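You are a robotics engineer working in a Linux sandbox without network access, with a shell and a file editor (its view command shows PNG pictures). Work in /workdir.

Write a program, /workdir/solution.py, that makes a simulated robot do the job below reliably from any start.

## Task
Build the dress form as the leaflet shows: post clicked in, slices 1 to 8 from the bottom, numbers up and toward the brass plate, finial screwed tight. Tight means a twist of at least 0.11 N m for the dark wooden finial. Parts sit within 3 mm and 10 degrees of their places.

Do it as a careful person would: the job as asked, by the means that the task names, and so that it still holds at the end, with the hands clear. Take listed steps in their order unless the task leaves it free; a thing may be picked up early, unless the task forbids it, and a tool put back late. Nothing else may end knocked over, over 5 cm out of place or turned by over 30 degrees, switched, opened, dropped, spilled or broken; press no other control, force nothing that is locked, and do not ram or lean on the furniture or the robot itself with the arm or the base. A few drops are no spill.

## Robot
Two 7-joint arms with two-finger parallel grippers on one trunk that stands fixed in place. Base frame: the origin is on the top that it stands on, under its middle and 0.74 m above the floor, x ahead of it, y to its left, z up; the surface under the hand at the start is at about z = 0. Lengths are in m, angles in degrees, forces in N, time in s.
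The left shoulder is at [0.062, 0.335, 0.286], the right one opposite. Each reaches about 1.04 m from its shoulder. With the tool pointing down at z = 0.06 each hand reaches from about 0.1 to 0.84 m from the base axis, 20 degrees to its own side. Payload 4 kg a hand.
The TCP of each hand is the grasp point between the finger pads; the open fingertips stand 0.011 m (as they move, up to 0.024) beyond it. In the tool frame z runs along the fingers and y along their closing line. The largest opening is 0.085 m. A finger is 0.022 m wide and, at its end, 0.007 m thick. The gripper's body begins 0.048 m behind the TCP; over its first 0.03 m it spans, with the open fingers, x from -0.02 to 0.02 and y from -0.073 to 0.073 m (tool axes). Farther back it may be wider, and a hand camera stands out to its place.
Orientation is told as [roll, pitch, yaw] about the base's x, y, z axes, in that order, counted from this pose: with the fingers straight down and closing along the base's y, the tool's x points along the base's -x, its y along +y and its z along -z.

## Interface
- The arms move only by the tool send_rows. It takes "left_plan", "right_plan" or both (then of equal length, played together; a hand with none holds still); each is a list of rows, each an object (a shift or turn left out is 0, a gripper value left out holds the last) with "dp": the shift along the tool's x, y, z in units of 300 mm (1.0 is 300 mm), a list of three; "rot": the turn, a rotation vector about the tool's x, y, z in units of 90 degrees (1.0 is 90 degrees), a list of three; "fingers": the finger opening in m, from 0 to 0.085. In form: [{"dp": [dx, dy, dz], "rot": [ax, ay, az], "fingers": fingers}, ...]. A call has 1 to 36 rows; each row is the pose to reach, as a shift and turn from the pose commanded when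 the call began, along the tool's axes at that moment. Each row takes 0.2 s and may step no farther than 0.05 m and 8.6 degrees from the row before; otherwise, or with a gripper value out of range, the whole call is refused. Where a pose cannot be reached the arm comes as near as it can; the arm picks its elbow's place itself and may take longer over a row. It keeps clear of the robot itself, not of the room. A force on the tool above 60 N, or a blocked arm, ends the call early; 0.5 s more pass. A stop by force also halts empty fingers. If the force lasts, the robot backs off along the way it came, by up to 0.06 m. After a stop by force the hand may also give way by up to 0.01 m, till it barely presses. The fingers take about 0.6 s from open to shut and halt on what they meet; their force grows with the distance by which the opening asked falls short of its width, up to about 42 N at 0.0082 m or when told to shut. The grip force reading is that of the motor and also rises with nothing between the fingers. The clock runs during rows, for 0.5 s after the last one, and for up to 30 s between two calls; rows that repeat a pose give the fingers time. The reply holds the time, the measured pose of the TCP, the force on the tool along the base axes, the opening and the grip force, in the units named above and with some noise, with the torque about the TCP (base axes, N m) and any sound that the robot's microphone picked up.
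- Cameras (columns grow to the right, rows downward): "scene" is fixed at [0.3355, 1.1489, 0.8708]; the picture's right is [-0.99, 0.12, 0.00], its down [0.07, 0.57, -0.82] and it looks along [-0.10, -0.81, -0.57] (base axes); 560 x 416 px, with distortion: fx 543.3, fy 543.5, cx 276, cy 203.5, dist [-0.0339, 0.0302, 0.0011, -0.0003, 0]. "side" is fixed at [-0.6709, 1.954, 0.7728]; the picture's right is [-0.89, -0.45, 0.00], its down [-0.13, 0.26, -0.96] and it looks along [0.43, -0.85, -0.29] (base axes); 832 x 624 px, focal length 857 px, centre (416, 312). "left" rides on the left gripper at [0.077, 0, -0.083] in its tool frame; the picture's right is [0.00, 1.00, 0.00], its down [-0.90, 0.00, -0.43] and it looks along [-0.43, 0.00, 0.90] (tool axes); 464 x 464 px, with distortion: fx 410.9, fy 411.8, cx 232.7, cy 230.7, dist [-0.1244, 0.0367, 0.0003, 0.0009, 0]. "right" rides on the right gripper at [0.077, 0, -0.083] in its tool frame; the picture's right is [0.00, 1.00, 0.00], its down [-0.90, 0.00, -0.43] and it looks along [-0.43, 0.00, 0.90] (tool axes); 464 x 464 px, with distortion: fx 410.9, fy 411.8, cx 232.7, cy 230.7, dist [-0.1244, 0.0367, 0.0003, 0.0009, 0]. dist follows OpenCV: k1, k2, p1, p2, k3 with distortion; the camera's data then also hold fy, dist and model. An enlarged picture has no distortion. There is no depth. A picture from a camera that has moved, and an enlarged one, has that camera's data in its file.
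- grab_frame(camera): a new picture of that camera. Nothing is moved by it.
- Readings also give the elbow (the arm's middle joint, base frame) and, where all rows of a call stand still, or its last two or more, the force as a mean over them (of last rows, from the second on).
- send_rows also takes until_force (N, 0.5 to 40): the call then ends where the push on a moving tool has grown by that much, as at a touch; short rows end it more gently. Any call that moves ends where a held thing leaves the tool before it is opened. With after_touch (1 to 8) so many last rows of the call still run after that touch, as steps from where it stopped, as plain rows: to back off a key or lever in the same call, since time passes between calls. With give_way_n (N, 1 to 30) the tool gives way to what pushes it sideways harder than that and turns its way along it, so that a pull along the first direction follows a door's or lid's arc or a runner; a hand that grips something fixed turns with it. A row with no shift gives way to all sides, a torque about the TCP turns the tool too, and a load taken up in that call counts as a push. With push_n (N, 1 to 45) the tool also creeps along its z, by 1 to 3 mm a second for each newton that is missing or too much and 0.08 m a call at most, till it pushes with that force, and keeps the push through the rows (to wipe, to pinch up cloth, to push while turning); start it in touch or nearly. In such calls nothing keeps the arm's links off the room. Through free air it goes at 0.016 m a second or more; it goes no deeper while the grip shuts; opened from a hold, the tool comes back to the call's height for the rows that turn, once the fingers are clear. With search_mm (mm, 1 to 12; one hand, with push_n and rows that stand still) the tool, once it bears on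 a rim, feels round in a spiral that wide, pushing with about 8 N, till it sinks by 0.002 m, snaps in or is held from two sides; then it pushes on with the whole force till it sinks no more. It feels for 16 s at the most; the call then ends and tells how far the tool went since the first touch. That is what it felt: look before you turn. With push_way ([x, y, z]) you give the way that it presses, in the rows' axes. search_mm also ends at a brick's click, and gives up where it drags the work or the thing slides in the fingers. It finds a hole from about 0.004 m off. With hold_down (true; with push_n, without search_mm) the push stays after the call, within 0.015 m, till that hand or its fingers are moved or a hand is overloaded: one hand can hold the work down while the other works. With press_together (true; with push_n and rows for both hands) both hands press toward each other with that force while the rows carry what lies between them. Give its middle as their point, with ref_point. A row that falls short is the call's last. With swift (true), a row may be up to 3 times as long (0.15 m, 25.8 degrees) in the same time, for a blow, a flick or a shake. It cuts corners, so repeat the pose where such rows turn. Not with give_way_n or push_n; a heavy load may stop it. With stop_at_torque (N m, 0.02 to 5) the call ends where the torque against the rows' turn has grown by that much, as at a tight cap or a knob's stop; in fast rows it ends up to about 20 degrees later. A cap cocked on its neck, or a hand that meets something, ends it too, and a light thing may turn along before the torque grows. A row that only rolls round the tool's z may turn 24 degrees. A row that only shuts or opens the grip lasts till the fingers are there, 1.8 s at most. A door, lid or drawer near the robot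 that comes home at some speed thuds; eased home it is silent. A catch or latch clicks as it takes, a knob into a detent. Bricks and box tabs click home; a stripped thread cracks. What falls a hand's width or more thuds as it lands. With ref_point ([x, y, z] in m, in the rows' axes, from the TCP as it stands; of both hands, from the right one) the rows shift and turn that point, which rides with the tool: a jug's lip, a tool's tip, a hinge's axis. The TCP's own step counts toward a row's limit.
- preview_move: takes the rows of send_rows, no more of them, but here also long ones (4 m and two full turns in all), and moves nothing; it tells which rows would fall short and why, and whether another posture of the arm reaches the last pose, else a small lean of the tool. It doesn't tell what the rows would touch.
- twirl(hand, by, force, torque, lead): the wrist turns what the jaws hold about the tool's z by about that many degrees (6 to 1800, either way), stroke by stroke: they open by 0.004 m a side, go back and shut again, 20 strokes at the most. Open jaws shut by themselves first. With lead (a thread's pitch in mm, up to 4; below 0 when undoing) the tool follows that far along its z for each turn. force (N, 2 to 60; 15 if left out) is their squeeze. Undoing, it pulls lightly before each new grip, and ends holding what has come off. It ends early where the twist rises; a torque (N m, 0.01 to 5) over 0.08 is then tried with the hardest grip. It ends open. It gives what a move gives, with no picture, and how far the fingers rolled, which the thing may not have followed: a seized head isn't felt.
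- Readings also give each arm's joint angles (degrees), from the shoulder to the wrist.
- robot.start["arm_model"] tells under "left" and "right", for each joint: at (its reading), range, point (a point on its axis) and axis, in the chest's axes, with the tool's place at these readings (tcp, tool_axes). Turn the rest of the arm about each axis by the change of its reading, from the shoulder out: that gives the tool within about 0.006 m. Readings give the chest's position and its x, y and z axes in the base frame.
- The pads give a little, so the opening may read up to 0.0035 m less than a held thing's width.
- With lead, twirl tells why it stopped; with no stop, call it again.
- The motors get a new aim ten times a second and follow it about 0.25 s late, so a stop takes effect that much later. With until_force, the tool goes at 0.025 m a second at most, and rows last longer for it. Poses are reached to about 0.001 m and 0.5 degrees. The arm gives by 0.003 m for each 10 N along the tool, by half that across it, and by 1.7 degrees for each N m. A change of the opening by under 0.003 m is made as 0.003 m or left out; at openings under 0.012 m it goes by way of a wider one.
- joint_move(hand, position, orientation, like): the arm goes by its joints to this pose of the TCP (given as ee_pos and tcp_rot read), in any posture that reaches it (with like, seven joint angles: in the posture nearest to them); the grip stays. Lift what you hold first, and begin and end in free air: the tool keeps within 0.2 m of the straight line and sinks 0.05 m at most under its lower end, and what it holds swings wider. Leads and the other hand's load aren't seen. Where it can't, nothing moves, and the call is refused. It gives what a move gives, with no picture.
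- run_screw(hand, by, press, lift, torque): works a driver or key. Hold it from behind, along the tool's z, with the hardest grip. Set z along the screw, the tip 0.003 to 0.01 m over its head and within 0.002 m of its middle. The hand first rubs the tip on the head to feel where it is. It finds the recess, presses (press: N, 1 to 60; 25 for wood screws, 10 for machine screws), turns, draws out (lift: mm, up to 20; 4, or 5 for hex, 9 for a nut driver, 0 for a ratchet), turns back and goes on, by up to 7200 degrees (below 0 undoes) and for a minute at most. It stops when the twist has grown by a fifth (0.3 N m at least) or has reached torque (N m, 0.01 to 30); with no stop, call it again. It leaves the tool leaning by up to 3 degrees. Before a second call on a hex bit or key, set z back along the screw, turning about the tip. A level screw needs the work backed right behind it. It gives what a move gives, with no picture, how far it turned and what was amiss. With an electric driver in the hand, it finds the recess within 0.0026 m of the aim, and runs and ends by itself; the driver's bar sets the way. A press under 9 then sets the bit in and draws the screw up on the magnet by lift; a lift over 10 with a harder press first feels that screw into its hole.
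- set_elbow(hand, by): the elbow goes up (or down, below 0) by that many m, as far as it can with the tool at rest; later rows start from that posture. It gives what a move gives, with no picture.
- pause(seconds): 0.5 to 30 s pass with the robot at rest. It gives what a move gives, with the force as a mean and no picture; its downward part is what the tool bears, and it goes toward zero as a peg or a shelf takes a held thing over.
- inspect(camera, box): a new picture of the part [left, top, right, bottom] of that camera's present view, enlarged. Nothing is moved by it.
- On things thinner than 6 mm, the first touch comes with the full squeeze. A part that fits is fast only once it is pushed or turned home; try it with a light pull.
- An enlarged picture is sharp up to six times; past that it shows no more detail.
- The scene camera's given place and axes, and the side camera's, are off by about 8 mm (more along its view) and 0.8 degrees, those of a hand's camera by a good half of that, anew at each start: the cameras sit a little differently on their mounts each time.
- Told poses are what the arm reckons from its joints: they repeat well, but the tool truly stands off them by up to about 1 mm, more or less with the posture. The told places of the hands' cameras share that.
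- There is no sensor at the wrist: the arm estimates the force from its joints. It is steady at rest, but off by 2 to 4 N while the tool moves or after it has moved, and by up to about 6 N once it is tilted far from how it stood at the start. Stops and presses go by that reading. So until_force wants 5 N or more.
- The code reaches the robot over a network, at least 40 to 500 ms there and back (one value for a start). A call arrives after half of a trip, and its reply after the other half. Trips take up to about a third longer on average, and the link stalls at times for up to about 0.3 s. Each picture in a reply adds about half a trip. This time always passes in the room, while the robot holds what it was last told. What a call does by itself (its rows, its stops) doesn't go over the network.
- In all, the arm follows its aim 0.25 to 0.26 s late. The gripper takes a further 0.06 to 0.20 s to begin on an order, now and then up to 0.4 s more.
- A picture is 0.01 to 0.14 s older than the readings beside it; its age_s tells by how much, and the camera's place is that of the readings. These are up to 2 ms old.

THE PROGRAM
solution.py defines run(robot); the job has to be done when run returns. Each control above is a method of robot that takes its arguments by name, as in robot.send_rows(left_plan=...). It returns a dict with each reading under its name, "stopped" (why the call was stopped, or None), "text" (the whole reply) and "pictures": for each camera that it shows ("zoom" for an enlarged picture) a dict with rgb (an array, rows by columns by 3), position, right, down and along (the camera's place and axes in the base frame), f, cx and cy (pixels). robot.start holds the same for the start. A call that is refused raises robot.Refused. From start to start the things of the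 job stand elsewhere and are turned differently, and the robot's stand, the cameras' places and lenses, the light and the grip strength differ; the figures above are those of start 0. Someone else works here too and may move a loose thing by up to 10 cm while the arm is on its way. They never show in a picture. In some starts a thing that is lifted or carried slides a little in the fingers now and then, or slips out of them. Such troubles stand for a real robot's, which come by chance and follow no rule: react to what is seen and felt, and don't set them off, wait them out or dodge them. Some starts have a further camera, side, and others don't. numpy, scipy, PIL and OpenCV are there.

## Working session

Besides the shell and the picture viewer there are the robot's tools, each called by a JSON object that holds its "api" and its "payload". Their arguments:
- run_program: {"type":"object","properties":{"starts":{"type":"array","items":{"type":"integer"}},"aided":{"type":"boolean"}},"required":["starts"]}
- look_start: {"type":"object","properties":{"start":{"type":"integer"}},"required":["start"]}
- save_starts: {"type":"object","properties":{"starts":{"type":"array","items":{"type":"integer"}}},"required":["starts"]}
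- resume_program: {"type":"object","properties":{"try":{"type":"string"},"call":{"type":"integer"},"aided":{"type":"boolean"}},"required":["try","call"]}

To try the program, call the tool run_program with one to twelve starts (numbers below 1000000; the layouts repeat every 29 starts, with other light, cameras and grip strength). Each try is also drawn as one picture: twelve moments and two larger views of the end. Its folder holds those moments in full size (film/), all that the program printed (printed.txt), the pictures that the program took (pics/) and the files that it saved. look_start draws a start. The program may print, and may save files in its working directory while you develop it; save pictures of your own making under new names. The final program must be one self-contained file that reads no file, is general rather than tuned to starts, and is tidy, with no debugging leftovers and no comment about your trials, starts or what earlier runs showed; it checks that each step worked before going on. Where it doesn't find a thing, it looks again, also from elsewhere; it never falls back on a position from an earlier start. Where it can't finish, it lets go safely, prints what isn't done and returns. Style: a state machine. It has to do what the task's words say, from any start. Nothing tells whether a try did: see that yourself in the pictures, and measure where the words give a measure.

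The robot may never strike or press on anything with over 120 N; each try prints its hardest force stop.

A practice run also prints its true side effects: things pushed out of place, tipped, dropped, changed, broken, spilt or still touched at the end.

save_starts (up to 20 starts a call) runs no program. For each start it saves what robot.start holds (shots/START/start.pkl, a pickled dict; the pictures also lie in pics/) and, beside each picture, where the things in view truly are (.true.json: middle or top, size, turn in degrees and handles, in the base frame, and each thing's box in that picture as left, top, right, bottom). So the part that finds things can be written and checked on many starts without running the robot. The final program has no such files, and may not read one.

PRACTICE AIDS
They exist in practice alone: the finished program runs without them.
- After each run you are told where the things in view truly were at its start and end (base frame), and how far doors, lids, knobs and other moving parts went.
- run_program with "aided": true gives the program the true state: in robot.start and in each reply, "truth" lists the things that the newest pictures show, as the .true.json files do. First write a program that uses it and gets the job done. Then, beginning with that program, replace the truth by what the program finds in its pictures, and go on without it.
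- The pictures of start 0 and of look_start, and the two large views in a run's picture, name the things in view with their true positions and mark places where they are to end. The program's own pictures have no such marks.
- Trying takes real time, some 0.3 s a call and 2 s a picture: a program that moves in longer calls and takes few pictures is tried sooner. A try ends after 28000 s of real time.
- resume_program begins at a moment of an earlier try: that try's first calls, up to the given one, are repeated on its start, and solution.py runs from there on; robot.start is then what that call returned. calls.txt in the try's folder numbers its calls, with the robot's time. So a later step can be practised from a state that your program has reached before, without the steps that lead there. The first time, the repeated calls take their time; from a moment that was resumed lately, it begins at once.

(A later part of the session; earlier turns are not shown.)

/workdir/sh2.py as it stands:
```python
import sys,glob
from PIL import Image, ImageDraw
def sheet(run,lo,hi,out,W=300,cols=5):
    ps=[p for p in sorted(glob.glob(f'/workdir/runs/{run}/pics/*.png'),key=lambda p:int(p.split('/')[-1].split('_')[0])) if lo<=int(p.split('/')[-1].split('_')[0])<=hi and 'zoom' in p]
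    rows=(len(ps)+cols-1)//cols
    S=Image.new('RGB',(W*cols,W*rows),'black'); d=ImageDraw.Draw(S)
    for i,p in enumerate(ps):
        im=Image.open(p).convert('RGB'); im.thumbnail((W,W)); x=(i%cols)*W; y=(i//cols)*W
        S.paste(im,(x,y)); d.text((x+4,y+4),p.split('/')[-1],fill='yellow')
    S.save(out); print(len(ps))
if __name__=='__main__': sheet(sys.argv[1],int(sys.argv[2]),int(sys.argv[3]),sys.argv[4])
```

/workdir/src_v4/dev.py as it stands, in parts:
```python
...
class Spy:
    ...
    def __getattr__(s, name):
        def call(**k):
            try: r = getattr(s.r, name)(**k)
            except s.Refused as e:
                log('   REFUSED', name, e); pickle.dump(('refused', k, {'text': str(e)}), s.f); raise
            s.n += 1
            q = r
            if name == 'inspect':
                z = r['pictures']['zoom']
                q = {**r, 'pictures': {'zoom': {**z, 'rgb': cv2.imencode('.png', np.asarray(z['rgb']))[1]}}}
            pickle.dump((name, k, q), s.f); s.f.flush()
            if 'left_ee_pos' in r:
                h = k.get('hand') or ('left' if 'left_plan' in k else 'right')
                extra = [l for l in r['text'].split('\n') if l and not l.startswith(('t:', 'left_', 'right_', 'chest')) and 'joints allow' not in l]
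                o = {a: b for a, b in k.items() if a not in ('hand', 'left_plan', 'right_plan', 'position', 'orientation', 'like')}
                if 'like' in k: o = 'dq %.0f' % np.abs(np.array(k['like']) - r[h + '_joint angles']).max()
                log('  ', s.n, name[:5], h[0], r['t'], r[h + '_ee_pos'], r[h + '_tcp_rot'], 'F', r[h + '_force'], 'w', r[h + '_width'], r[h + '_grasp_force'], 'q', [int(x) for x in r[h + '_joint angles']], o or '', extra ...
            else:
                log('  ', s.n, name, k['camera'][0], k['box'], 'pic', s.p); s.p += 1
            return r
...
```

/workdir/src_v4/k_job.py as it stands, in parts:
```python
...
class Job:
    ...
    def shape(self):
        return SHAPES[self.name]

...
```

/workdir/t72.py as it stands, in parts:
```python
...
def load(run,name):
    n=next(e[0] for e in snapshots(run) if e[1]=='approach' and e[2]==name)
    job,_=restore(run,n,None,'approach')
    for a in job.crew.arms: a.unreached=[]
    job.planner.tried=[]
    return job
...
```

```bash
cd /workdir && cat src/h_table.py src/i_looking.py && sed -n 204,268p src/g_finding.py
```

```text
# --------------------------------------------------------------------------------------------------------------
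# What is known of the table
# --------------------------------------------------------------------------------------------------------------

TABLE_TOP = barrier((0, 0, 0), Z)
BEHIND = barrier((-0.45, 0, 0), X)
ELBOW_ROOM, NEXT_BENCH = 0.68, 0.73
WORK_AREA, WHOLE_TABLE = (0.11, 0.71, 0.6), (0.0, 0.71, 0.72)  # From and to how far ahead, and how far to either side.
TALLEST = 0.27
SURE = 0.42


class Table:
    """The form as far as it is built, the loose things about it, and the places that have not been seen yet."""

    def __init__(self):
        self.foot, self.built, self.loose = None, [], {}
        self.leaflet, self.boards, self.pegs, self.clutter = None, [], [], []
        self.unseen = {'all': barrier((0, 0, TALLEST), Z)}
        self.middle, self.far_end, self.searched_area = 0.06, 0.68, WORK_AREA

    def seat(self, name):
        return self.foot.pose @ pose(place=(0, 0, SEATS[name]))

    @property
    def form(self):
        return [self.foot] + stacked(self.foot.pose, self.built) if self.foot else []

    def bodies(self, without=None):
        return self.form + [body for name, body in self.loose.items() if name != without]

    def supports(self):
        """What parts rest on, and fingertips may come very close to."""
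        bodies = [body for body in self.form if body.shape is not SHAPES['post']]
        return [TABLE_TOP, *self.boards] + [solid for body in bodies for solid in body.solids]

    def hindrances(self, without=None):
        """The walls, the space over the next bench and far behind the robot, and the things on the table."""
        solids = [barrier((self.far_end, 0, 0), -X), barrier((0, self.middle - ELBOW_ROOM, 0), Y), BEHIND,
                  Solid(pose(place=(0, self.middle + NEXT_BENCH + 1, 0)), (1, 1, TALLEST + 0.03))]
        solids += [*self.unseen.values(), *self.pegs, *self.clutter] + ([self.leaflet] if self.leaflet else [])
        bodies = self.form[1:2] + [body for name, body in self.loose.items() if name != without]
        return solids + [solid for body in bodies for solid in body.solids]

    def solids(self, without=None):
        return self.supports() + self.hindrances(without)

    def floor(self, points, margin=2 * MM):
        """The height of the table or board under each point; the boards count as wider by the margin."""
        return np.where(distances(points * (1, 1, 0), self.boards) < margin, BOARD_HEIGHT, 0.0)

    def settle(self, body):
        """Take a body that nearly lies flat to lie flat, and one that nearly touches the floor to rest on it."""
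        axes = body.pose[:3, :3]
        if min(body.tilt, 180 - body.tilt) < 2.5:
            axes = axes_along(Z * np.sign(axes[2, 2]), axes[:, 0])
            body.pose = pose(axes, body.middle - axes @ body.shape.middle)
        points = apply(body.pose, body.shape.points)
        gap = (points[:, 2] - self.floor(points, -3 * MM)).min()
        if abs(gap) < 3.5 * MM:
            body.pose = shifted(body.pose, -gap * Z)
        return body

    def settled(self, name, body):
        """How a part comes to lie when it is let go on the floor: one that only slants drops flat."""
        if min(body.tilt, 180 - body.tilt) > (65 if name.startswith('slice') else 20):
            return body
        axes = swing_onto(body.pose[:3, 2], Z * np.sign(body.pose[2, 2])) @ body.pose[:3, :3]
        return resting(body.shape, axes, body.middle, self.floor(body.middle))

    def free_spots(self, name, count):
        """Flat places to put a part down, the roomiest first and well apart."""
        ahead, aside = np.arange(0.22, 0.52, 0.02), self.middle + np.arange(-0.5, 0.51, 0.02)
        grid = np.array(list(itertools.product(ahead, aside, [0])))
        slabs = [Solid(board.frame, (*board.half[:2], 1)) for board in self.boards]
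        flat = np.abs(distances(grid, slabs)) > SHAPES[name].half[0] + 0.015
        grid[:, 2] = self.floor(grid)
        room = flat * distances(grid + 0.01 * Z, self.hindrances(name) + self.foot.solids)
        room *= 1 - 0.5 * np.linalg.norm(grid - (0.38, self.middle, 0), axis=1)
        spots = []
        while len(spots) < count and room.max() > 0.045:
            spots.append(grid[room.argmax()])
            room[np.linalg.norm(grid - spots[-1], axis=1) < 0.14] = 0
        return spots

    def missing(self):
        return [name for name in SEATS if name not in self.built and name not in self.loose]

    def searched(self, picture):
        """The pixels that show the searched area, and not the leaflet, the robot or what is on the foot."""
        points, (near, far, aside) = picture.level(0.015), self.searched_area
        area = (near < points[..., 0]) & (points[..., 0] < far) & (np.abs(points[..., 1] - self.middle) < aside)
        for height in np.arange(0.012, TALLEST, 0.02):
            area[area] = distances(picture.level(height)[area], [self.leaflet]) > 0
        on_foot = covered(picture, [Body(PLATE_ALONE, self.foot.pose), *self.form[1:]], 4)
        return area & (picture.open_view > 0) & ~on_foot

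    def unexplained(self, picture, margin):
        """The wooden or brass patches of a picture that no known body accounts for."""
        patches = filled(picture.colours['warm'] & self.searched(picture)) > 0
        return patches & ~covered(picture, self.loose.values(), margin)

    def forget_moved(self, picture):
        """Drop the loose things that the picture should show but does not."""
        for name, body in list(self.loose.items()):
            if picture.shows(apply(body.pose, body.shape.rings)).mean() > 0.9:
                found = fit(Body(body.shape, body.pose), [picture], (0.01, 0.01, 0.001, 3, 3, 30), (2, 1.5, 1, 1),
                            self.bodies(name))
                if found.match < 0.4 or np.linalg.norm(found.middle - body.middle) > 4 * MM:
                    del self.loose[name]

    def forget_parts(self):
        """Keep the loose things only as obstacles, so that they are recognised anew."""
        self.clutter += [solid for body in self.loose.values() for solid in body.solids]
        self.loose.clear()

    def note_boards(self, picture):
        for board in find_boards(picture):
            self.boards = [old for old in self.boards if np.linalg.norm(old.frame[:3, 3] - board.frame[:3, 3]) > 0.15]
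            self.boards.append(board)

    def note_parts(self, spots, pictures):
        """Recognise the thing at each spot in its close pictures."""
        for spot, close in zip(spots, pictures):
            names = [name for name in COLOURS if name not in self.built and name not in self.loose]
            close = [picture for picture in close if picture.shows(spot)]
            if names and close and distances(spot, [s for body in self.loose.values() for s in body.solids]) > 0:
                sureness, name, body = recognise(spot, close, names)
                if sureness > SURE:
                    self.loose[name] = self.settle(body)

    def note_pegs(self, picture):
        """Small wooden dots with a board's green round them are its pegs."""
        dots = picture.colours['warm'] & ~covered(picture, self.bodies(), 4)
        for spot, radius in patch_middles(picture, dots, 1.7 * MM):
            spot = picture.on_level(picture.project(spot)[0], (BOARD_HEIGHT + PEG_HEIGHT) / 2)
            ring = picture.project(spot + 0.009 * direction(np.arange(0, 360, 30)))[0]
            green = sample(np.uint8(picture.colours['green']), ring).mean()
            if radius < 4 * MM and green > 0.6 and distances(spot, self.pegs) > 2 * MM:
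                self.pegs.append(rod(spot * (1, 1, 0), np.append(spot[:2], PEG_HEIGHT), 3.5 * MM))

    def note_clutter(self, picture):
        """Whatever else shows counts as an obstacle."""
        self.clutter = [solid for solid in self.clutter if not picture.shows(solid.frame[:3, 3])]
        patches = self.unexplained(picture, 2) & ~covered(picture, [self.foot], 3)
        for spot, radius in patch_middles(picture, patches, 5 * MM):
            self.clutter.append(rod(spot * (1, 1, 0), np.append(spot[:2], 0.04), 1.8 * radius))


# --------------------------------------------------------------------------------------------------------------
# The two arms over the table, and how they look at it
# --------------------------------------------------------------------------------------------------------------

LOOK_DOWN = hand_axes(180, CAMERA_LEAN)
SURVEY_HEIGHT = 0.55
BEFORE_MAST = 0.04


class Crew:
    """Both arms; one works while the other waits high up."""

    def __init__(self, robot):
        link = Link(robot)
        self.left, self.right = self.arms = Arm(link, 'left'), Arm(link, 'right')
        self.table = Table()

    def other(self, arm):
        return self.right if arm is self.left else self.left

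    def nearest(self, place):
        return self.left if place[1] > self.table.middle else self.right

    def obstacles(self, arm):
        other = self.other(arm)
        return self.table.solids() + other.kinematics.solids(other.joints)

    def park(self, arm):
        if not arm.parked:
            place = (0.34, arm.side * max(0.4, 0.38 + arm.side * self.table.middle), 0.66)
            arm.travel([[pose(hand_axes(180, 55) @ turn(Z, roll), place)] for roll in (0, 180)], self.obstacles(arm))
            arm.parked, arm.parked_solids = True, arm.kinematics.solids(arm.joints)

    def clear_away(self):
        for arm in self.arms:
            with suppress(Trouble):
                self.park(arm)

    def travel(self, arm, paths, like=None):
        self.park(self.other(arm))
        return arm.travel(paths, self.obstacles(arm), like)

    def look_at(self, arm, point, distance, attitudes):
        tools = [arm.camera.viewpoint(point, distance, axes) for axes in attitudes]
        paths = [[tool] for tool in tools if tool[0, 3] > BEFORE_MAST]
        if not paths:
            raise NoWay('there is no room to look from there')
        self.travel(arm, paths)

    def look_from(self, arm, point, distance, azimuth=0, slant=0):
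        """Bring the camera to look at the point from about that azimuth, at that slant off the vertical."""
        self.look_at(arm, point, distance, [turn(direction(azimuth + spare + 90), slant) @ turn(Z, roll) @ LOOK_DOWN
                                            for spare in (0, -35, 35) for roll in (0, -30, 30, -60, 60)])

    def find_foot(self, arm):
        """Look down from one place after another till the foot shows."""
        known = [self.table.foot.middle[:2]] if self.table.foot else []
        for x, y in known + [(0.32, -0.08), (0.28, -0.22), (0.28, 0.08), (0.4, -0.08), (0.3, 0.25), (0.3, -0.35)]:
            self.look_from(arm, np.array([x, y, 0]), SURVEY_HEIGHT - 0.05)
            picture = arm.camera.shoot()
            arm.camera.balance(picture)
            foot = find_foot(picture, self.table.built)
            if foot:
                return foot
        raise Trouble('the foot was not found')

    def find_form(self):
        """Look aslant at the form from its plate's side, and note where it stands. Returns the arm that saw it.
        The next part counts as built here, since it may be on the post and would pass for the plate."""
        table = self.table
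        front, parts = heading(table.foot.pose[:3, :3] @ PLATE), list(SEATS)[:len(table.built) + 1]
        for across, aside in itertools.product((1, -1), (0, -50, 50, -100, 100)):
            arm = self.nearest(table.middle * Y + across * direction(front + aside))
            with suppress(NoWay):
                self.look_from(arm, table.foot.middle + 0.08 * Z, 0.48, front + aside, 38)
                foot = find_foot(arm.camera.shoot(), parts)
                if foot:
                    close = arm.camera.shoot(foot.middle, 0.09)
                    unturned = Body(foot.shape, pose(table.foot.pose[:3, :3], foot.pose[:3, 3]))
                    fits = [fit(body, [close], LEVEL, covers=stacked(body.pose, parts)) for body in (unturned, foot)]
                    table.foot = max(fits, key=lambda body: body.match + plate_share(close, body.pose, parts))
                    return arm
        raise Trouble('the form was not found')

    def calibrate(self, arm):
        """Find how the camera sits on its mount, from pictures of the foot from several sides."""
        table, camera = self.table, arm.camera
        foot = self.find_foot(arm)
        if not table.foot:
            table.middle = foot.middle[1]
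            table.unseen = {'left': Solid(pose(place=(0.4, table.middle + 0.66, 0)), (0.25, 0.5, TALLEST)),
                            'right': Solid(pose(place=(0.4, table.middle - 0.66, 0)), (0.25, 0.5, TALLEST)),
                            'leaflet': Solid(pose(place=(0.68, table.middle, 0)), (0.2, 0.3, TALLEST)),
                            'middle': barrier((0, 0, 0.05), Z)}
        table.foot, pictures = foot, [camera.shoot(foot.middle, 0.08)]
        for azimuth, lean, distance in ((0, 0, 0.28), (90, 10, 0.3), (90, 45, 0.26), (165, 20, 0.24), (0, 25, 0.2)):
            attitudes = [hand_axes(180 - arm.side * azimuth + spare, lean) for spare in (0, -15, 15)]
            with suppress(NoWay):
                self.look_at(arm, foot.middle, distance, attitudes)
                pictures.append(camera.shoot(foot.middle, 0.08))
        if len(pictures) < 4 or not calibrate(foot, pictures):
            raise Trouble(f'the {arm.name} camera could not be calibrated')
        arm.calibrated = True

    def find_leaflet(self, arm):
        for spread, slant in ((0.11, 12), (0.07, 22), (0.15, 5)):
            pictures = []
            for side in (arm.side, -arm.side):
                axes = turn(X, -side * 100 * spread) @ turn(Y, -slant) @ LOOK_DOWN
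                self.look_at(arm, np.array([0.55, self.table.middle, 0.08]), 0.54, [axes])
                pictures.append(arm.camera.shoot())
            self.table.leaflet = find_leaflet(pictures)
            if self.table.leaflet:
                del self.table.unseen['leaflet']
                self.table.far_end = self.table.leaflet.frame[0, 3] + 0.04
                return
        raise Trouble('the leaflet was not found')

    def survey(self, arm, point, azimuth):
        """Look at the table about a point, from above and then aslant, and bring what is known of it up to date."""
        table, camera = self.table, arm.camera
        point = np.append(point[:2], 0)
        self.look_from(arm, point, SURVEY_HEIGHT)
        above = camera.shoot()
        table.note_boards(above)
        table.forget_moved(above)
        spots = [spot for spot, _ in patch_middles(above, table.unexplained(above, 1), 8 * MM)]
        lines = post_lines(above, table.searched(above)) if 'post' in table.missing() else []
        close = [[camera.shoot(spot, 0.065)] for spot in spots]
        if spots or lines:
            self.look_from(arm, point, SURVEY_HEIGHT - 0.05, azimuth, 28)
            aslant = camera.shoot()
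            for spot, pictures in zip(spots, close):
                pictures += [camera.shoot(spot, 0.065)] if aslant.shows(spot) else []
            table.note_parts(spots, close)
            for picture in itertools.chain(*close):
                table.note_pegs(picture)
            if 'post' in table.missing():
                self.note_post(camera, lines + post_lines(aslant, table.searched(aslant)), [above, aslant])
        table.note_clutter(above)

    def note_post(self, camera, lines, pictures):
        """Try the post lying along each line, and standing in the foot or its holder; confirm the best by its ends."""
        table, covers = self.table, self.table.bodies()
        rated = [fit_lying_post(spot, way, pictures, covers) for spot, way in lines]
        stands = [body.pose @ pose(place=TENON_IN_HOLDER * Z) for name, body in table.loose.items() if name == 'holder']
        for frame in (table.seat('post'), *stands):
            standing = fit(Body(SHAPES['post'], frame), pictures, covers=covers)
            rated.append((standing.match * ends_match(standing.pose, pictures, covers, 0.6), standing))
        for _, body in sorted(rated, key=lambda entry: -entry[0])[:2]:
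            ends = [camera.shoot(apply(body.pose, (0, 0, along)), 0.05) for along in (0.035, 0.205)]
            fit(body, pictures + ends, covers=covers)
            if body.match * ends_match(body.pose, ends, covers, 0.6) > 0.3:
                table.loose['post'] = table.settle(body)
                return


def post_likeness(light, tint, plain):
    """For each cell of a map of the table, how well a post that lies along the rows would have its middle there:
    two long edges close together, neither wood nor board between them, and a collar near one end."""
    along = cv2.magnitude(*(cv2.blur(cv2.Sobel(layer, -1, 0, 1), (15, 1)) for layer in (light, 4 * tint)))
    crests = (along >= cv2.dilate(along, np.ones((3, 1)))) * along ** 2 / (along ** 2 + 0.1 ** 2)
    lines = cv2.blur(cv2.dilate(crests, np.ones((3, 1))), (150, 1))
    bar = np.max([np.minimum(np.roll(lines, half, 0), np.roll(lines, -half, 0)) for half in (3, 4, 5, 6)], axis=0)
    across = np.abs(cv2.blur(cv2.Sobel(light, -1, 1, 0), (1, 3)))
    flanks = cv2.blur(across / (across + 0.2), (5, 3))
    collar = np.minimum(np.roll(flanks, 9, 0), np.roll(flanks, -9, 0))
    return bar * cv2.blur(plain, (170, 3)) ** 2 * (0.3 + np.maximum(np.roll(collar, 78, 1), np.roll(collar, -78, 1)))


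def post_lines(picture, searched):
    """Likely places and directions of a lying post in the searched part of a picture, no two of them alike."""
    cell, size = 1.25 * MM, 600
    red, green, blue = np.moveaxis(np.log(picture.rgb + 12), 2, 0)
    plain = np.float32(searched & ~picture.colours['warm'] & ~picture.colours['green'])
    layers, middle = ((red + green + blue) / 3, red - blue, plain), picture.on_level(picture.centre, 0.014)
    corners = size * np.array([(0, 0), (1, 0), (1, 1), (0, 1)], np.float32)
    found = []
    for angle in np.arange(0, 180, 1.5):
        frame = pose(turn(Z, angle), middle)
        spots = apply(frame, cell * np.pad(corners - size / 2, ((0, 0), (0, 1))))
        warp = cv2.getPerspectiveTransform(np.float32(picture.project(spots)[0]), corners)
        scores = post_likeness(*(cv2.warpPerspective(layer, warp, (size, size)) for layer in layers))
        for _ in range(3):
            _, score, _, pixel = cv2.minMaxLoc(scores)
            found.append((score, apply(frame, np.append(cell * (np.array(pixel) - size / 2), 0)), frame[:3, 0]))
            cv2.ellipse(scores, pixel, (120, 6), 0, 0, 360, 0, -1)
    best = []
    for score, spot, way in sorted(found, key=lambda entry: -entry[0]):
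        alike = [np.hypot((spot - old) @ run / 8, np.cross(spot - old, run)[2]) < 7 * MM and abs(way @ run) > 0.99
                 for old, run in best]
        if len(best) < 5 and score > 0.25 and not any(alike):
            best.append((spot, way))
    return best


def ends_match(frame, pictures, covers, reach):
    """How well the post's collar and tip show where a post at this pose has them; its bar matches any two lines."""
    covers = [Body(SHAPES['post'], frame), *covers]
    return float(np.prod([fit(Body(end, frame), pictures, FIXED, (reach,), covers).match + 0.05
                          for end in (COLLAR, POST_TIP)]) ** 0.5)


def fit_lying_post(spot, way, pictures, covers):
    """The post along that line, slid, swapped end for end and rolled till it matches best: (likeness, body)."""
    shape, play = SHAPES['post'], (0.03, 0.03, 0.002, 30, 30, 30)

    def laid(middle, axis, roll=0):
        axes = axes_along(axis * (1, 1, 0) - 0.05 * Z, Z) @ turn(Z, roll)
        return Body(shape, pose(axes, middle - axes @ shape.middle))

    bar = fit(laid(spot, way), pictures, play, covers=covers)
    way = bar.pose[:3, 2]
    slid = [laid(bar.middle + shift * way, end * way) for shift in np.arange(-0.06, 0.06, 0.003) for end in (1, -1)]
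    best = max(slid, key=lambda body: ends_match(body.pose, pictures, [], 1.5))
    rolled = [fit(laid(best.middle, best.pose[:3, 2], roll), pictures, play, covers=covers)
              for roll in (0, 45, 90, 135)]
    return max(((body.match * ends_match(body.pose, pictures, covers, 0.6), body) for body in rolled),
               key=lambda entry: entry[0])
```

```bash
cd /workdir && cat > t74.py <<'EOF'
import glob,json,numpy as np,cv2
P=np.array([0.131,0.49,0.01])
tiles=[];n=0
for p in sorted(glob.glob('runs/056_start260/pics/*_zoom.json'),key=lambda p:int(p.split('/')[-1].split('_')[0])):
    k=int(p.split('/')[-1].split('_')[0])
    if k<107: continue
    j=json.load(open(p))
    if n==0: print(j)
    n+=1
    f=j.get('f') or j.get('fx')
    d=P-np.array(j['position']); z=d@j['along']; u=f*(d@j['right'])/z+j['cx']; v=f*(d@j['down'])/z+j['cy']
    im=cv2.imread(p[:-4]+'png')
    if 0<u<im.shape[1] and 0<v<im.shape[0]:
        print(k,round(f),round(u),round(v),im.shape, np.round(j['position'],2))
        cv2.circle(im,(int(u),int(v)),25,(0,0,255),2)
        im=cv2.resize(im,(330,330),interpolation=cv2.INTER_AREA); cv2.putText(im,str(k),(4,18),0,0.6,(0,255,255),2); tiles.append(im)
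print(n,len(tiles))
tiles=tiles[:12]
while len(tiles)%4: tiles.append(np.zeros_like(tiles[0]))
cv2.imwrite('s260.png',np.vstack([np.hstack(tiles[i:i+4]) for i in range(0,len(tiles),4)]))
EOF
python t74.py | cut -c1-400 | head -40; python sh2.py 056_start260 77 106 s260b.png
```

```text
{'position': [0.612, 0.4272, 0.1824], 'right': [0.5003, -0.8658, -0.0014], 'down': [-0.7687, -0.4449, 0.4597], 'along': [-0.3986, -0.2289, -0.888], 'f': 675.1, 'cx': 192.8, 'cy': 401.5, 'age_s': 0.035}
135 381 242 362 (464, 464, 3) [0.32 0.5  0.55]
137 381 242 343 (464, 464, 3) [0.55 0.5  0.44]
144 381 148 421 (464, 464, 3) [0.4  0.37 0.55]
146 381 257 405 (464, 464, 3) [0.52 0.16 0.44]
214 381 176 354 (464, 464, 3) [0.32 0.5  0.55]
219 381 119 309 (464, 464, 3) [0.4  0.73 0.44]
224 2450 15 185 (464, 464, 3) [0.4  0.73 0.44]
226 381 148 422 (464, 464, 3) [0.4  0.37 0.55]
231 381 47 375 (464, 464, 3) [0.48 0.59 0.44]
261 381 12 380 (464, 464, 3) [ 0.39 -0.03  0.44]
266 2289 59 161 (464, 464, 3) [ 0.39 -0.03  0.44]
319 381 177 352 (464, 464, 3) [0.32 0.5  0.55]
324 381 246 349 (464, 464, 3) [0.53 0.4  0.44]
331 381 147 423 (464, 464, 3) [0.4  0.37 0.55]
337 381 42 380 (464, 464, 3) [0.46 0.6  0.44]
423 381 243 363 (464, 464, 3) [0.32 0.5  0.55]
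428 381 174 371 (464, 464, 3) [0.26 0.73 0.44]
437 381 353 399 (464, 464, 3) [0.4  0.37 0.55]
443 381 146 409 (464, 464, 3) [0.59 0.5  0.44]
458 381 255 433 (464, 464, 3) [ 0.48 -0.05  0.44]
461 2434 294 320 (464, 464, 3) [ 0.48 -0.05  0.44]
463 2456 116 455 (464, 464, 3) [ 0.48 -0.05  0.44]
464 2428 226 320 (464, 464, 3) [ 0.48 -0.05  0.44]
465 2453 103 455 (464, 464, 3) [ 0.48 -0.05  0.44]
534 381 122 310 (464, 464, 3) [0.32 0.51 0.55]
536 381 119 309 (464, 464, 3) [0.38 0.73 0.44]
543 381 146 422 (464, 464, 3) [0.4  0.37 0.55]
548 381 46 374 (464, 464, 3) [0.48 0.59 0.44]
633 381 244 363 (464, 464, 3) [0.32 0.5  0.55]
638 381 241 343 (464, 464, 3) [0.55 0.5  0.44]
646 381 146 424 (464, 464, 3) [0.4  0.37 0.55]
651 381 257 404 (464, 464, 3) [0.52 0.16 0.44]
654 2431 441 133 (464, 464, 3) [0.52 0.16 0.44]
732 381 176 352 (464, 464, 3) [0.32 0.5  0.55]
737 381 121 307 (464, 464, 3) [0.4  0.73 0.44]
742 2459 15 186 (464, 464, 3) [0.4  0.73 0.44]
744 381 147 424 (464, 464, 3) [0.4  0.37 0.55]
749 381 47 375 (464, 464, 3) [0.48 0.59 0.44]
777 381 13 379 (464, 464, 3) [ 0.39 -0.03  0.44]
17
```

View /workdir/s260.png

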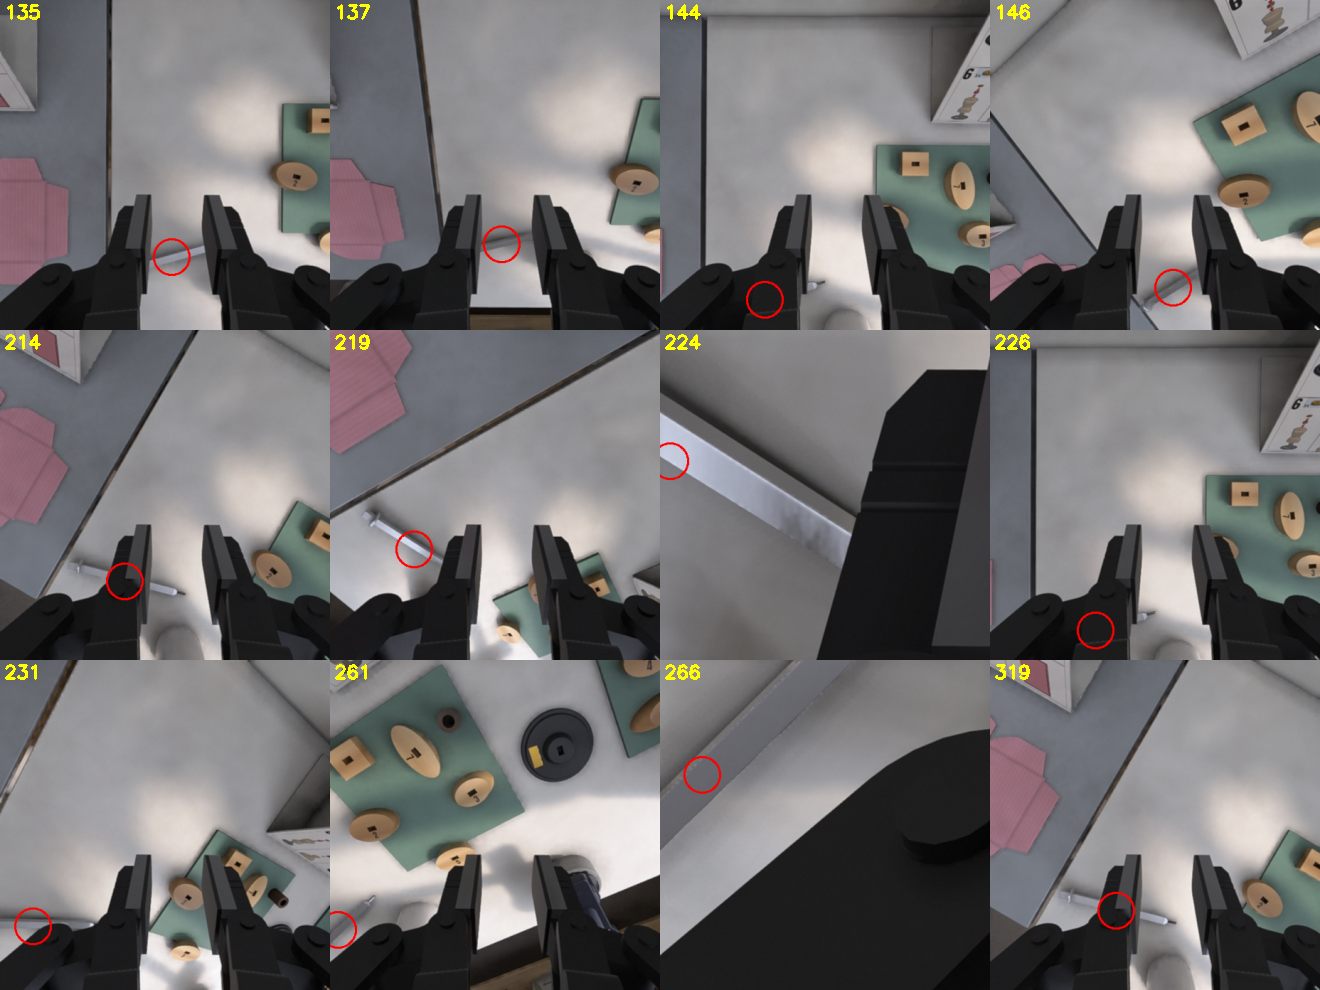

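View /workdir/s260b.png

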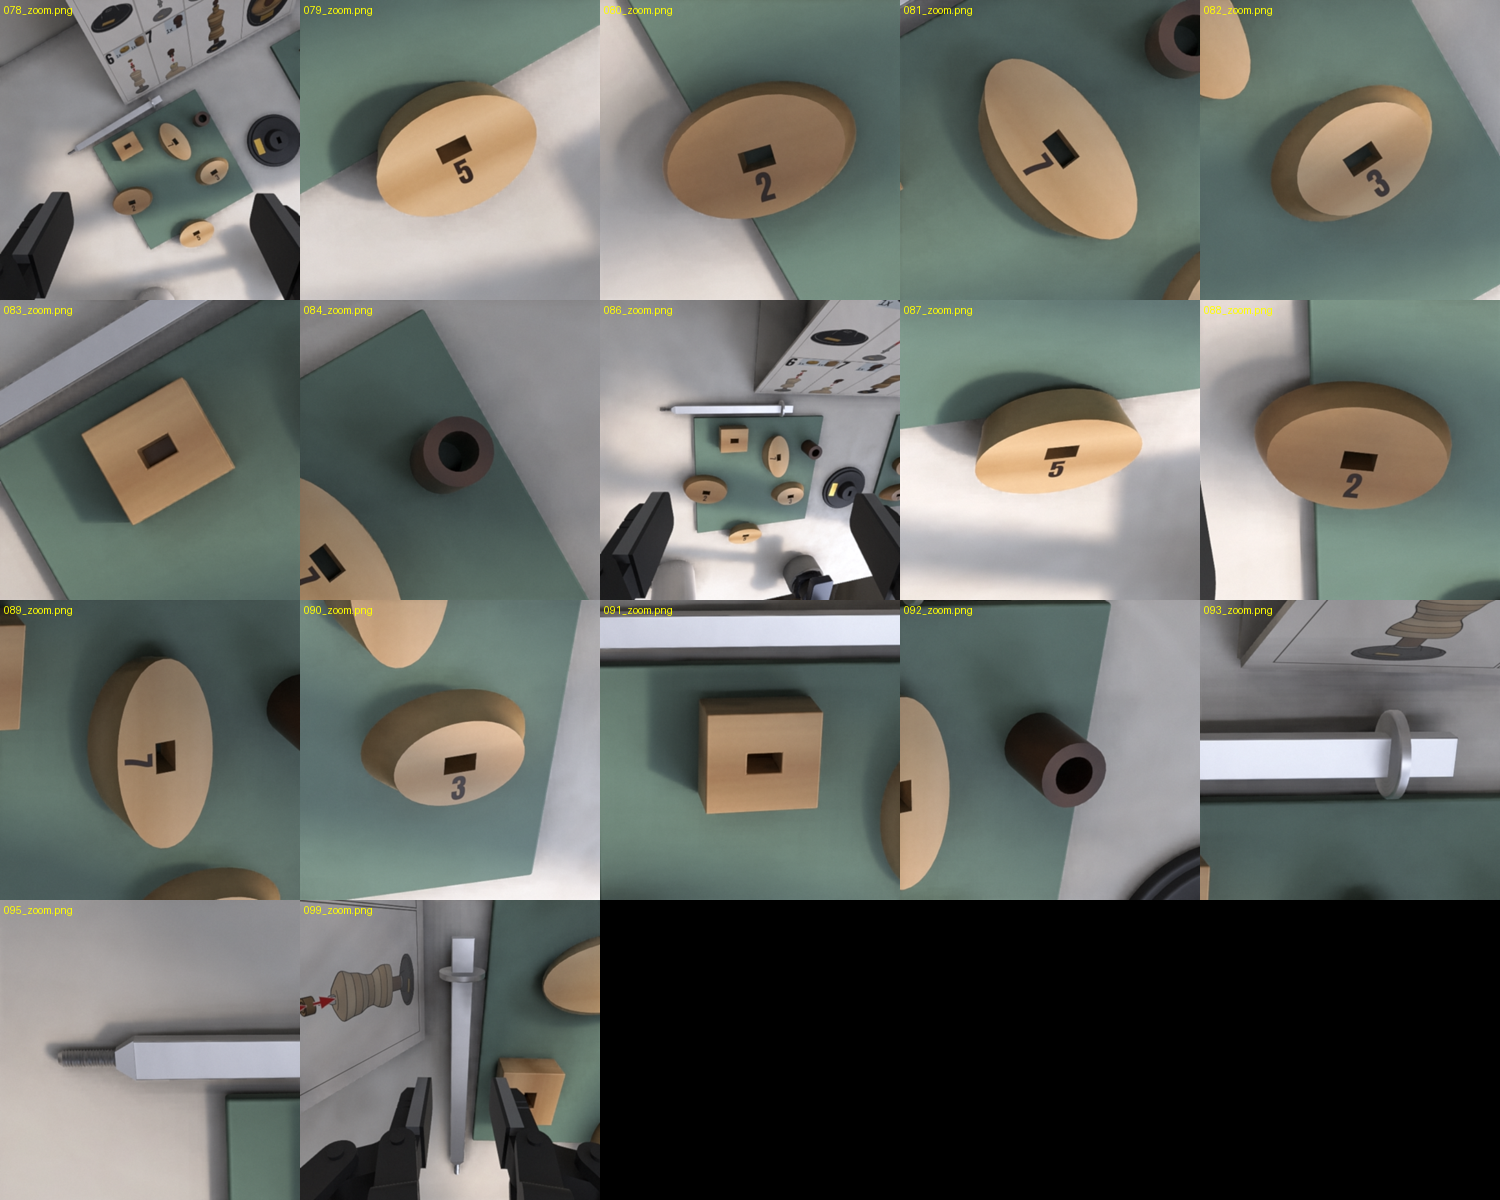

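```bash
cd /workdir && cat src/c_arm.py src/d_camera.py src/dev.py x_flip.py mk.sh
```

```text
# --------------------------------------------------------------------------------------------------------------
# Moving an arm and taking its pictures
# --------------------------------------------------------------------------------------------------------------

ROADMAPS = ((0.03, 120), (0.016, 120), (0.014, 10))  # The room to keep, and how many random postures to draw.
PRESSING_LEAD = 4  # Millimetres a turn; more than the thread's pitch, so that the hand bears down on the form.
GIVE = (1, 1, 2)  # How the arm yields along the tool's axes; a push aimed that much aside comes out straight.


class Link:
    """The robot's controls, the newest readings, and the sounds heard so far."""

    def __init__(self, robot):
        self.robot, self.readings, self.sounds = robot, robot.start, []

    def call(self, control, **arguments):
        try:
            reply = getattr(self.robot, control)(**arguments)
        except self.robot.Refused as refusal:
            raise Refusal(f'{control} was refused: {refusal}') from None
        if 'left_ee_pos' in reply:
            self.readings = reply
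        self.sounds += re.findall('heard: (.*)', reply.get('text', ''))
        return reply


class Arm:
    def __init__(self, link, name):
        start = link.readings
        self.link, self.name, self.side = link, name, 1 if name == 'left' else -1
        self.kinematics = Kinematics(start['arm_model'][name],
                                     pose(np.array(start['chest axes']).T, start['chest position']))
        self.camera = Camera(self)
        self.aim = self.tool
        self.load, self.random = np.zeros((0, 4)), np.random.default_rng(0)
        self.parked, self.parked_solids, self.calibrated = False, [], False
        self.trail, self.unreached = [], []

    def reading(self, what):
        return np.array(self.link.readings[f'{self.name}_{what}'])

    @property
    def tool(self):
        swing = Rotation.from_euler('xyz', self.reading('tcp_rot'), degrees=True).as_matrix()
        return pose(swing @ TOOL_DOWN, self.reading('ee_pos'))

    @property
    def joints(self):
        return self.reading('joint angles')

    @property
    def opening(self):
        return float(self.reading('width'))

    @property
    def balls(self):
        return np.vstack([hand_balls(self.opening), self.load])

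    def glide(self, *goals, step=0.03, opening=None, rest=0, **options):
        """Go through the poses along straight lines. Returns the reply."""
        frames, last = [], self.aim
        for goal in goals:
            swing = np.linalg.norm(rotation_vector(last[:3, :3].T @ goal[:3, :3]))
            count = int(np.ceil(max(np.linalg.norm(goal[:3, 3] - last[:3, 3]) / step, swing / 8, 1)))
            frames += [between(last, goal, (i + 1) / count) for i in range(count)]
            last = goal
        frames += [last] * rest
        self.parked = False
        for first in range(0, len(frames), 36):
            chunk, rows = frames[first:first + 36], []
            for frame in chunk:
                change = inverse(self.aim) @ frame
                shift, swing = change[:3, 3] / 0.3, rotation_vector(change[:3, :3]) / 90
                rows.append({'dp': shift.tolist(), 'rot': swing.tolist()})
                if opening is not None:
                    rows[-1]['fingers'] = float(np.clip(opening, 0, WIDEST))
            reply = self.link.call('send_rows', **{f'{self.name}_plan': rows}, **options)
            fell_short = 'out of reach' in reply['text']
            self.aim = self.tool if reply['stopped'] or fell_short or 'push_n' in options else chunk[-1]
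            if fell_short:
                raise NoWay(f'the {self.name} hand fell short of its goal')
            if reply['stopped']:
                break
        return reply

    def press(self, goal, force, **options):
        """Go to the goal, or stay there, while pushing straight down with that force."""
        return self.glide(goal, push_n=force, push_way=unit(-self.aim[2, :3] * GIVE).tolist(), **options)

    def grip(self, opening):
        return self.glide(self.aim, opening=opening)

    def twirl(self, by, twist):
        """Screw on what is between the fingers, by so many degrees at the most. Tells whether it took the twist."""
        while by >= 30:
            reply = self.link.call('twirl', hand=self.name, by=min(by, 540), force=20, torque=twist, lead=PRESSING_LEAD)
            start, self.aim, rolled = self.aim, self.tool, reply['fingers rolled']
            if reply['stopped'] and 'twist' not in reply['stopped']:
                break
            wound = self.joints[6] * (self.kinematics.axes[6] @ self.kinematics.tool[:3, 2])
            upright = swing_onto(self.aim[:3, 2], start[:3, 2]) @ self.aim[:3, :3] @ turn(Z, -wound)
            self.glide(pose(upright, start[:3, 3] - THREAD_PITCH * rolled / 360 * Z))
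            if reply['stopped']:
                return True
            by -= max(rolled, 90)
        return False

    def gaps(self, joints, solids, balls):
        tool, links = self.kinematics.gaps(joints, solids)
        return np.minimum(links, ball_gaps(tool, balls, solids + MAST + [self.kinematics.column]))

    def rate_postures(self, paths, solids):
        """For each straight-line path [path, frame]: the cost of each posture that can follow it, and its joints."""
        joints = self.kinematics.postures(paths.reshape(-1, 4, 4)).reshape(*paths.shape[:2], -1, 7)
        jumps = np.abs(np.diff(joints, axis=1)).max(axis=(1, 3), initial=0)
        usable = np.isfinite(joints).all(axis=(1, 3)) & (jumps < 70)
        cost = np.full(usable.shape, np.inf)
        chosen = joints.transpose(0, 2, 1, 3)[usable]
        if len(chosen):
            gap = self.kinematics.gaps(chosen.reshape(-1, 7), solids)[1].reshape(chosen.shape[:2]).min(axis=1)
            slack = self.kinematics.slack(chosen).min(axis=1)
            straight = np.abs(chosen[..., [3, 5]]).min(axis=(1, 2))
            swivel = np.repeat(SWIVELS, 4)[np.nonzero(usable)[1]]
            twisted = np.maximum(np.abs(chosen[:, 0, [0, 2, 4]]) - 90, 0).sum(axis=1)
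            rating = (0.5 * np.abs(swivel) + 4 * np.maximum(22 - slack, 0) + 1500 * np.maximum(0.06 - gap, 0)
                      + 3 * np.maximum(30 - straight, 0) + twisted)
            cost[usable] = np.where(gap > LINK_MARGIN, rating, np.inf)
        return cost, joints[:, 0]

    def travel(self, paths, solids, like=None):
        """Go round the solids to the beginning of whichever of the paths suits the arm best. Returns its index."""
        paths = np.array(paths)
        cost, joints = self.rate_postures(paths, solids)
        change = np.abs(np.nan_to_num(joints) - (self.joints if like is None else like))
        cost += 0.35 * change.max(axis=-1) + 0.05 * change.sum(axis=-1)
        cost[ball_gaps(paths[:, 0], self.balls, solids) < 0.004] = np.inf
        for roadmap, flat in itertools.product(ROADMAPS, np.argsort(cost, axis=None)[:5]):
            index, way = np.unravel_index(flat, cost.shape)
            route = self.route(joints[index, way], solids, *roadmap) if np.isfinite(cost[index, way]) else None
            if route is not None:
                self.trail = (self.trail + route[:-1])[-10:]
                self.follow(route, paths[index, 0])
                return int(index)
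        self.unreached.append(paths[cost.min(axis=1).argmin(), 0])
        raise NoWay(f'no clear way for the {self.name} arm')

    def route(self, goal, solids, margin, count):
        """The shortest chain of postures to the goal whose legs are clear, from the arm's trail and random ones."""
        start, balls, limits = self.joints, self.balls, self.kinematics.limits
        ends = np.array([start, goal])
        end_gaps = self.gaps(ends, solids, balls)

        def roomy(steps):
            needed = end_gaps - 0.004 + 0.001 * np.abs(steps[:, None] - ends).max(axis=2)
            return (self.gaps(steps, solids, balls) >= np.minimum(needed.min(axis=1), margin)).all()

        def clear(a, b):
            steps = np.linspace(a, b, int(np.abs(b - a).max() / 2) + 2)
            return roomy(steps[::6]) and roomy(steps)

        def scattered(about, spread):
            postures = about + spread * self.random.normal(size=(len(spread), 7))
            return np.clip(postures, limits[:, 0] + JOINT_MARGIN, limits[:, 1] - JOINT_MARGIN)

        def way_out(posture):
            for _ in range(7):
                steps = scattered(posture, np.full((60, 1), 2.5))
                posture = steps[self.gaps(steps, solids, balls).argmax()]
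                yield posture

        if clear(start, goal):
            return [start, goal]
        shares, spread = self.random.uniform(-0.1, 1.1, (500, 1)), self.random.uniform(6, 35, (500, 1))
        nodes = scattered(start + shares * (goal - start), spread)
        nodes = nodes[self.gaps(nodes, solids, balls) > margin + 0.02][:count]
        nodes = np.vstack([start, goal, *way_out(start), *way_out(goal), *self.trail, nodes])
        length = 8 + np.linalg.norm(nodes[:, None] - nodes, axis=2) ** 1.15
        known = set()
        for _ in range(400):
            cost, before = dijkstra(length, indices=0, return_predecessors=True)
            if not np.isfinite(cost[1]):
                break
            chain = [1]
            while chain[0] != 0:
                chain.insert(0, before[chain[0]])
            for leg in zip(chain, chain[1:]):
                if leg not in known and not clear(*nodes[list(leg)]):
                    length[leg] = length[leg[::-1]] = np.inf
                    break
                known.add(leg)
            else:
                return list(nodes[chain])
        return None

    def follow(self, route, goal):
        """Go along the route in hops that stay close to straight lines; a short one that is refused goes by rows."""
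        legs = list(zip(route, route[1:]))
        while legs:
            a, b = legs.pop(0)
            frames = self.kinematics.forward(np.linspace(a, b, 9))[0]
            track, end = frames[:, :3, 3], frames[-1] if legs else goal
            bulge = np.linalg.norm(track - np.linspace(track[0], track[-1], 9), axis=1).max()
            straight = bulge < 0.1 and track[:, 2].min() > track[[0, -1], 2].min() - 0.025
            if straight and self.hop(end, b):
                continue
            if np.abs(b - a).max() > 16:
                legs[:0] = [(a, (a + b) / 2), ((a + b) / 2, b)]
            else:
                self.check_stop(self.glide(frames[4], end))

    def check_stop(self, reply):
        if reply['stopped']:
            raise Trouble(f'the {self.name} arm was stopped on its way: {reply["stopped"]}')

    def hop(self, goal, joints):
        """Go to the pose by the joints. Tells whether the robot took the move."""
        angles = Rotation.from_matrix(goal[:3, :3] @ TOOL_DOWN).as_euler('xyz', degrees=True)
        try:
            reply = self.link.call('joint_move', hand=self.name, position=goal[:3, 3].tolist(),
                                   orientation=angles.tolist(), like=joints.tolist())
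        except Refusal:
            return False
        self.aim, self.parked = self.tool if reply['stopped'] else goal, False
        self.check_stop(reply)
        return True


# --------------------------------------------------------------------------------------------------------------
# Cameras and pictures
# --------------------------------------------------------------------------------------------------------------

def told_frame(data):
    axes = np.column_stack([data['right'], data['down'], data['along']])
    return pose(Rotation.from_matrix(axes).as_matrix(), data['position'])


class Camera:
    """A hand's camera. Its correction is the calibrated pose on the mount, in the frame that the robot tells."""

    def __init__(self, arm):
        self.arm, self.lens = arm, arm.link.readings['pictures'][arm.name]
        self.told_mount = inverse(arm.tool) @ told_frame(self.lens)
        self.correction = np.eye(4)
        self.white = np.ones(3)

    @property
    def mount(self):
        return self.told_mount @ self.correction

    def viewpoint(self, point, distance, axes):
        """The tool pose with these axes from which the camera has the point in the middle of its picture."""
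        return pose(axes, point - axes @ apply(self.mount, (0, 0, distance)))

    def shoot(self, point=None, radius=None):
        """A picture without distortion: of the whole view, or enlarged about a point."""
        size = self.lens['rgb'].shape[0]
        box = np.array([0, 0, size, size])
        if point is not None:
            local = apply(inverse(self.arm.tool @ self.mount), point)
            slope = local[:2] / max(local[2], 0.01)
            middle = self.lens['f'] * slope * (1 + self.lens['dist'][0] * min(slope @ slope, 0.6))
            half = np.clip(self.lens['f'] * radius / max(local[2], 0.01), 36, size / 2)
            middle = np.clip(middle + (self.lens['cx'], self.lens['cy']), half, size - half)
            box = np.concatenate([middle - half, middle + half])
        reply = self.arm.link.call('inspect', camera=self.arm.name, box=[int(round(edge)) for edge in box])
        return Picture(reply['pictures']['zoom'], self, self.arm.opening)

    def balance(self, picture):
        """Take the colour of the table, which fills most of a picture from high up, for white."""
        levels = np.log(picture.rgb[picture.open_view > 0] + 2)
        self.white = np.exp(np.median(levels - levels[:, 1:2], axis=0) + np.median(levels[:, 1]))


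class Picture:
    def __init__(self, data, camera, opening):
        self.camera, self.told = camera, told_frame(data)
        self.tool = self.told @ inverse(camera.told_mount)
        self.focal, self.centre = data['f'], np.array([data['cx'], data['cy']])
        self.rgb = cv2.GaussianBlur(np.asarray(data['rgb'], np.float32), (0, 0), 0.9)
        self.jitter = np.eye(4)
        self.open_view = np.zeros(self.rgb.shape[:2], np.uint8)
        self.open_view[3:-3, 3:-3] = 1
        balls = hand_balls(opening)
        centres, depths = self.project(apply(self.tool, balls[:, :3]))
        for centre, depth, radius in zip(centres, depths, balls[:, 3]):
            if depth > 2 * radius:
                cv2.circle(self.open_view, np.int32(centre), int(self.focal * (radius + 2 * MM) / depth), 0, -1)

    @property
    def frame(self):
        return self.told @ self.camera.correction @ self.jitter

    def project(self, points):
        """Pixels and depths of points."""
        local = apply(inverse(self.frame), points)
        return self.centre + self.focal * local[..., :2] / np.maximum(local[..., 2:], 0.005), local[..., 2]

    def rays(self, pixels):
        slope = (np.asarray(pixels, float) - self.centre) / self.focal
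        return unit(np.concatenate([slope, np.ones_like(slope[..., :1])], axis=-1) @ self.frame[:3, :3].T)

    def on_level(self, pixels, height):
        """Where the rays through the pixels come down to that height."""
        rays, eye = self.rays(pixels), self.frame[:3, 3]
        return eye + rays * ((eye[2] - height) / np.maximum(-rays[..., 2], 0.05))[..., None]

    def level(self, height):
        """For each pixel, the point that it shows at that height."""
        return self.on_level(np.stack(np.meshgrid(*map(np.arange, self.open_view.shape[::-1])), axis=2), height)

    def shows(self, points):
        return sample(self.open_view, self.project(points)[0]) > 0

    @cached_property
    def colours(self):
        """Masks by colour: wood or brass, each of these alone, the boards' green and the foot's black."""
        red, green, blue = np.moveaxis(np.log((self.rgb + 2) / self.camera.white), 2, 0)
        rosy, yellow = red - green, green - blue
        warm = (rosy > 0.085) | ((yellow > 0.18) & (rosy > -0.06))
        brass, dark = warm & (yellow > 0.25 + 1.5 * np.maximum(rosy, 0.1)), warm & (yellow < rosy - 0.04)
        masks = {'warm': warm, 'brass': brass, 'dark': dark, 'pale': warm & ~brass & ~dark, 'green': rosy < -0.13,
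                 'black': (green < -0.6) & ~warm & (rosy > -0.13)}
        return {name: mask & (self.open_view > 0) for name, mask in masks.items()}


def sample(image, pixels):
    """An image's values at pixels given in an array of any shape."""
    flat = np.clip(pixels, -9999, 9999).astype(np.float32).reshape(-1, 2)
    rows = np.resize(flat, (len(flat) // 512 + 1, 512, 2))
    values = cv2.remap(image, rows, None, cv2.INTER_LINEAR)
    return values.reshape(-1, *image.shape[2:])[:len(flat)].reshape(pixels.shape[:-1] + image.shape[2:])


import pickle, time, os
np.set_printoptions(precision=4, suppress=True, linewidth=200)
_LOG=[None]
def log(*a):
    if _LOG[0] is None: _LOG[0]=open('log.txt','w')
    print(*a,file=_LOG[0],flush=True)
class Spy:
    def __init__(s, robot):
        s.r = robot; s.start = robot.start; s.Refused = robot.Refused; s.n = 0; s.p = 0
        s.f = open('log.pkl', 'wb'); pickle.dump(('start', {}, robot.start), s.f)
    def note(s, *a):
        pickle.dump(('note', {}, a), s.f); s.f.flush()
    def __getattr__(s, name):
        def call(**k):
            try: r = getattr(s.r, name)(**k)
            except s.Refused as e:
                log('   REFUSED', name, e); pickle.dump(('refused', k, {'text': str(e)}), s.f); raise
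            s.n += 1
            q = r
            if name == 'inspect':
                z = r['pictures']['zoom']
                q = {**r, 'pictures': {'zoom': {**z, 'rgb': cv2.imencode('.png', np.asarray(z['rgb']))[1]}}}
            pickle.dump((name, k, q), s.f); s.f.flush()
            if 'left_ee_pos' in r:
                h = k.get('hand') or ('left' if 'left_plan' in k else 'right')
                extra = [l for l in r['text'].split('\n') if l and not l.startswith(('t:', 'left_', 'right_', 'chest')) and 'joints allow' not in l]
                o = {a: b for a, b in k.items() if a not in ('hand', 'left_plan', 'right_plan', 'position', 'orientation', 'like')}
                if 'like' in k: o = 'dq %.0f' % np.abs(np.array(k['like']) - r[h + '_joint angles']).max()
                log('  ', s.n, name[:5], h[0], r['t'], r[h + '_ee_pos'], r[h + '_tcp_rot'], 'F', r[h + '_force'], 'w', r[h + '_width'], r[h + '_grasp_force'], 'q', [int(x) for x in r[h + '_joint angles']], o or '', extra or '')
            else:
                log('  ', s.n, name, k['camera'][0], k['box'], 'pic', s.p); s.p += 1
            return r
        return call
def seen_as(tag, picture, *bodies):
    with open('fits.pkl', 'ab') as f:
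        pickle.dump((tag, picture.number, picture.camera.correction, picture.camera.white, [(next((n for n, s in SHAPES.items() if s is b.shape), None), b.pose.copy(), b.match) for b in bodies]), f)
_init = Picture.__init__
_count = itertools.count()
def _numbered(s, *a):
    _init(s, *a); s.number = next(_count)
Picture.__init__ = _numbered
import io
class _Pickler(pickle.Pickler):
    def persistent_id(s, o):
        if isinstance(o, Shape): return ('shape', next((n for n, x in SHAPES.items() if x is o), 'post'))
        if isinstance(o, type) and globals().get(o.__name__) is o and o.__module__ == Job.__module__: return ('class', o.__name__)
        if isinstance(o, Spy): return ('robot', 0)
        if isinstance(o, np.ndarray) and o.ndim == 3 and o.size > 100000: return ('zeros', o.shape)
def snapshot(job, state):
    b = io.BytesIO(); _Pickler(b).dump(job); spy = job.crew.left.link.robot
    log('STATE', state.__name__, job.name, spy.n)
    with open('snaps.pkl', 'ab') as f: pickle.dump((spy.n, state.__name__, job.name, b.getvalue()), f)
def snapshots(run):
    f, out = open(f'/workdir/runs/{run}/snaps.pkl', 'rb'), []
    while True:
        try: out.append(pickle.load(f))
        except EOFError: return out
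def restore(run, call, robot=None, state=None):
    class U(pickle.Unpickler):
        def persistent_load(s, p): return {'shape': lambda: SHAPES[p[1]], 'class': lambda: globals()[p[1]], 'robot': lambda: robot, 'zeros': lambda: np.zeros(p[1], np.uint8)}[p[0]]()
    n, name, _, data = next(e for e in snapshots(run) if e[0] == call and state in (None, e[1]))
    if robot: robot.n = call
    job = U(io.BytesIO(data)).load()
    return job, getattr(job, name)

def run(robot):
    robot = Spy(robot)
    job, st = restore('048_start229', 174, robot, 'approach')
    job.crew.left.link.readings = robot.start
    for arm in job.crew.arms:
        arm.aim, arm.parked, arm.trail = arm.tool, False, []
    del job.table.loose['slice 3']; job.table.searched_area = WORK_AREA
    job.last_seen = np.array([0.36, 0.46])
    job.rests, job.drags, job.troubles['slice 3'] = 2, 3, 5
    job.run(job.choose)
#!/bin/bash
cd /workdir; cat src/[a-z]_*.py src/dev.py $1 > solution.py; python3 -m py_compile solution.py && date
```

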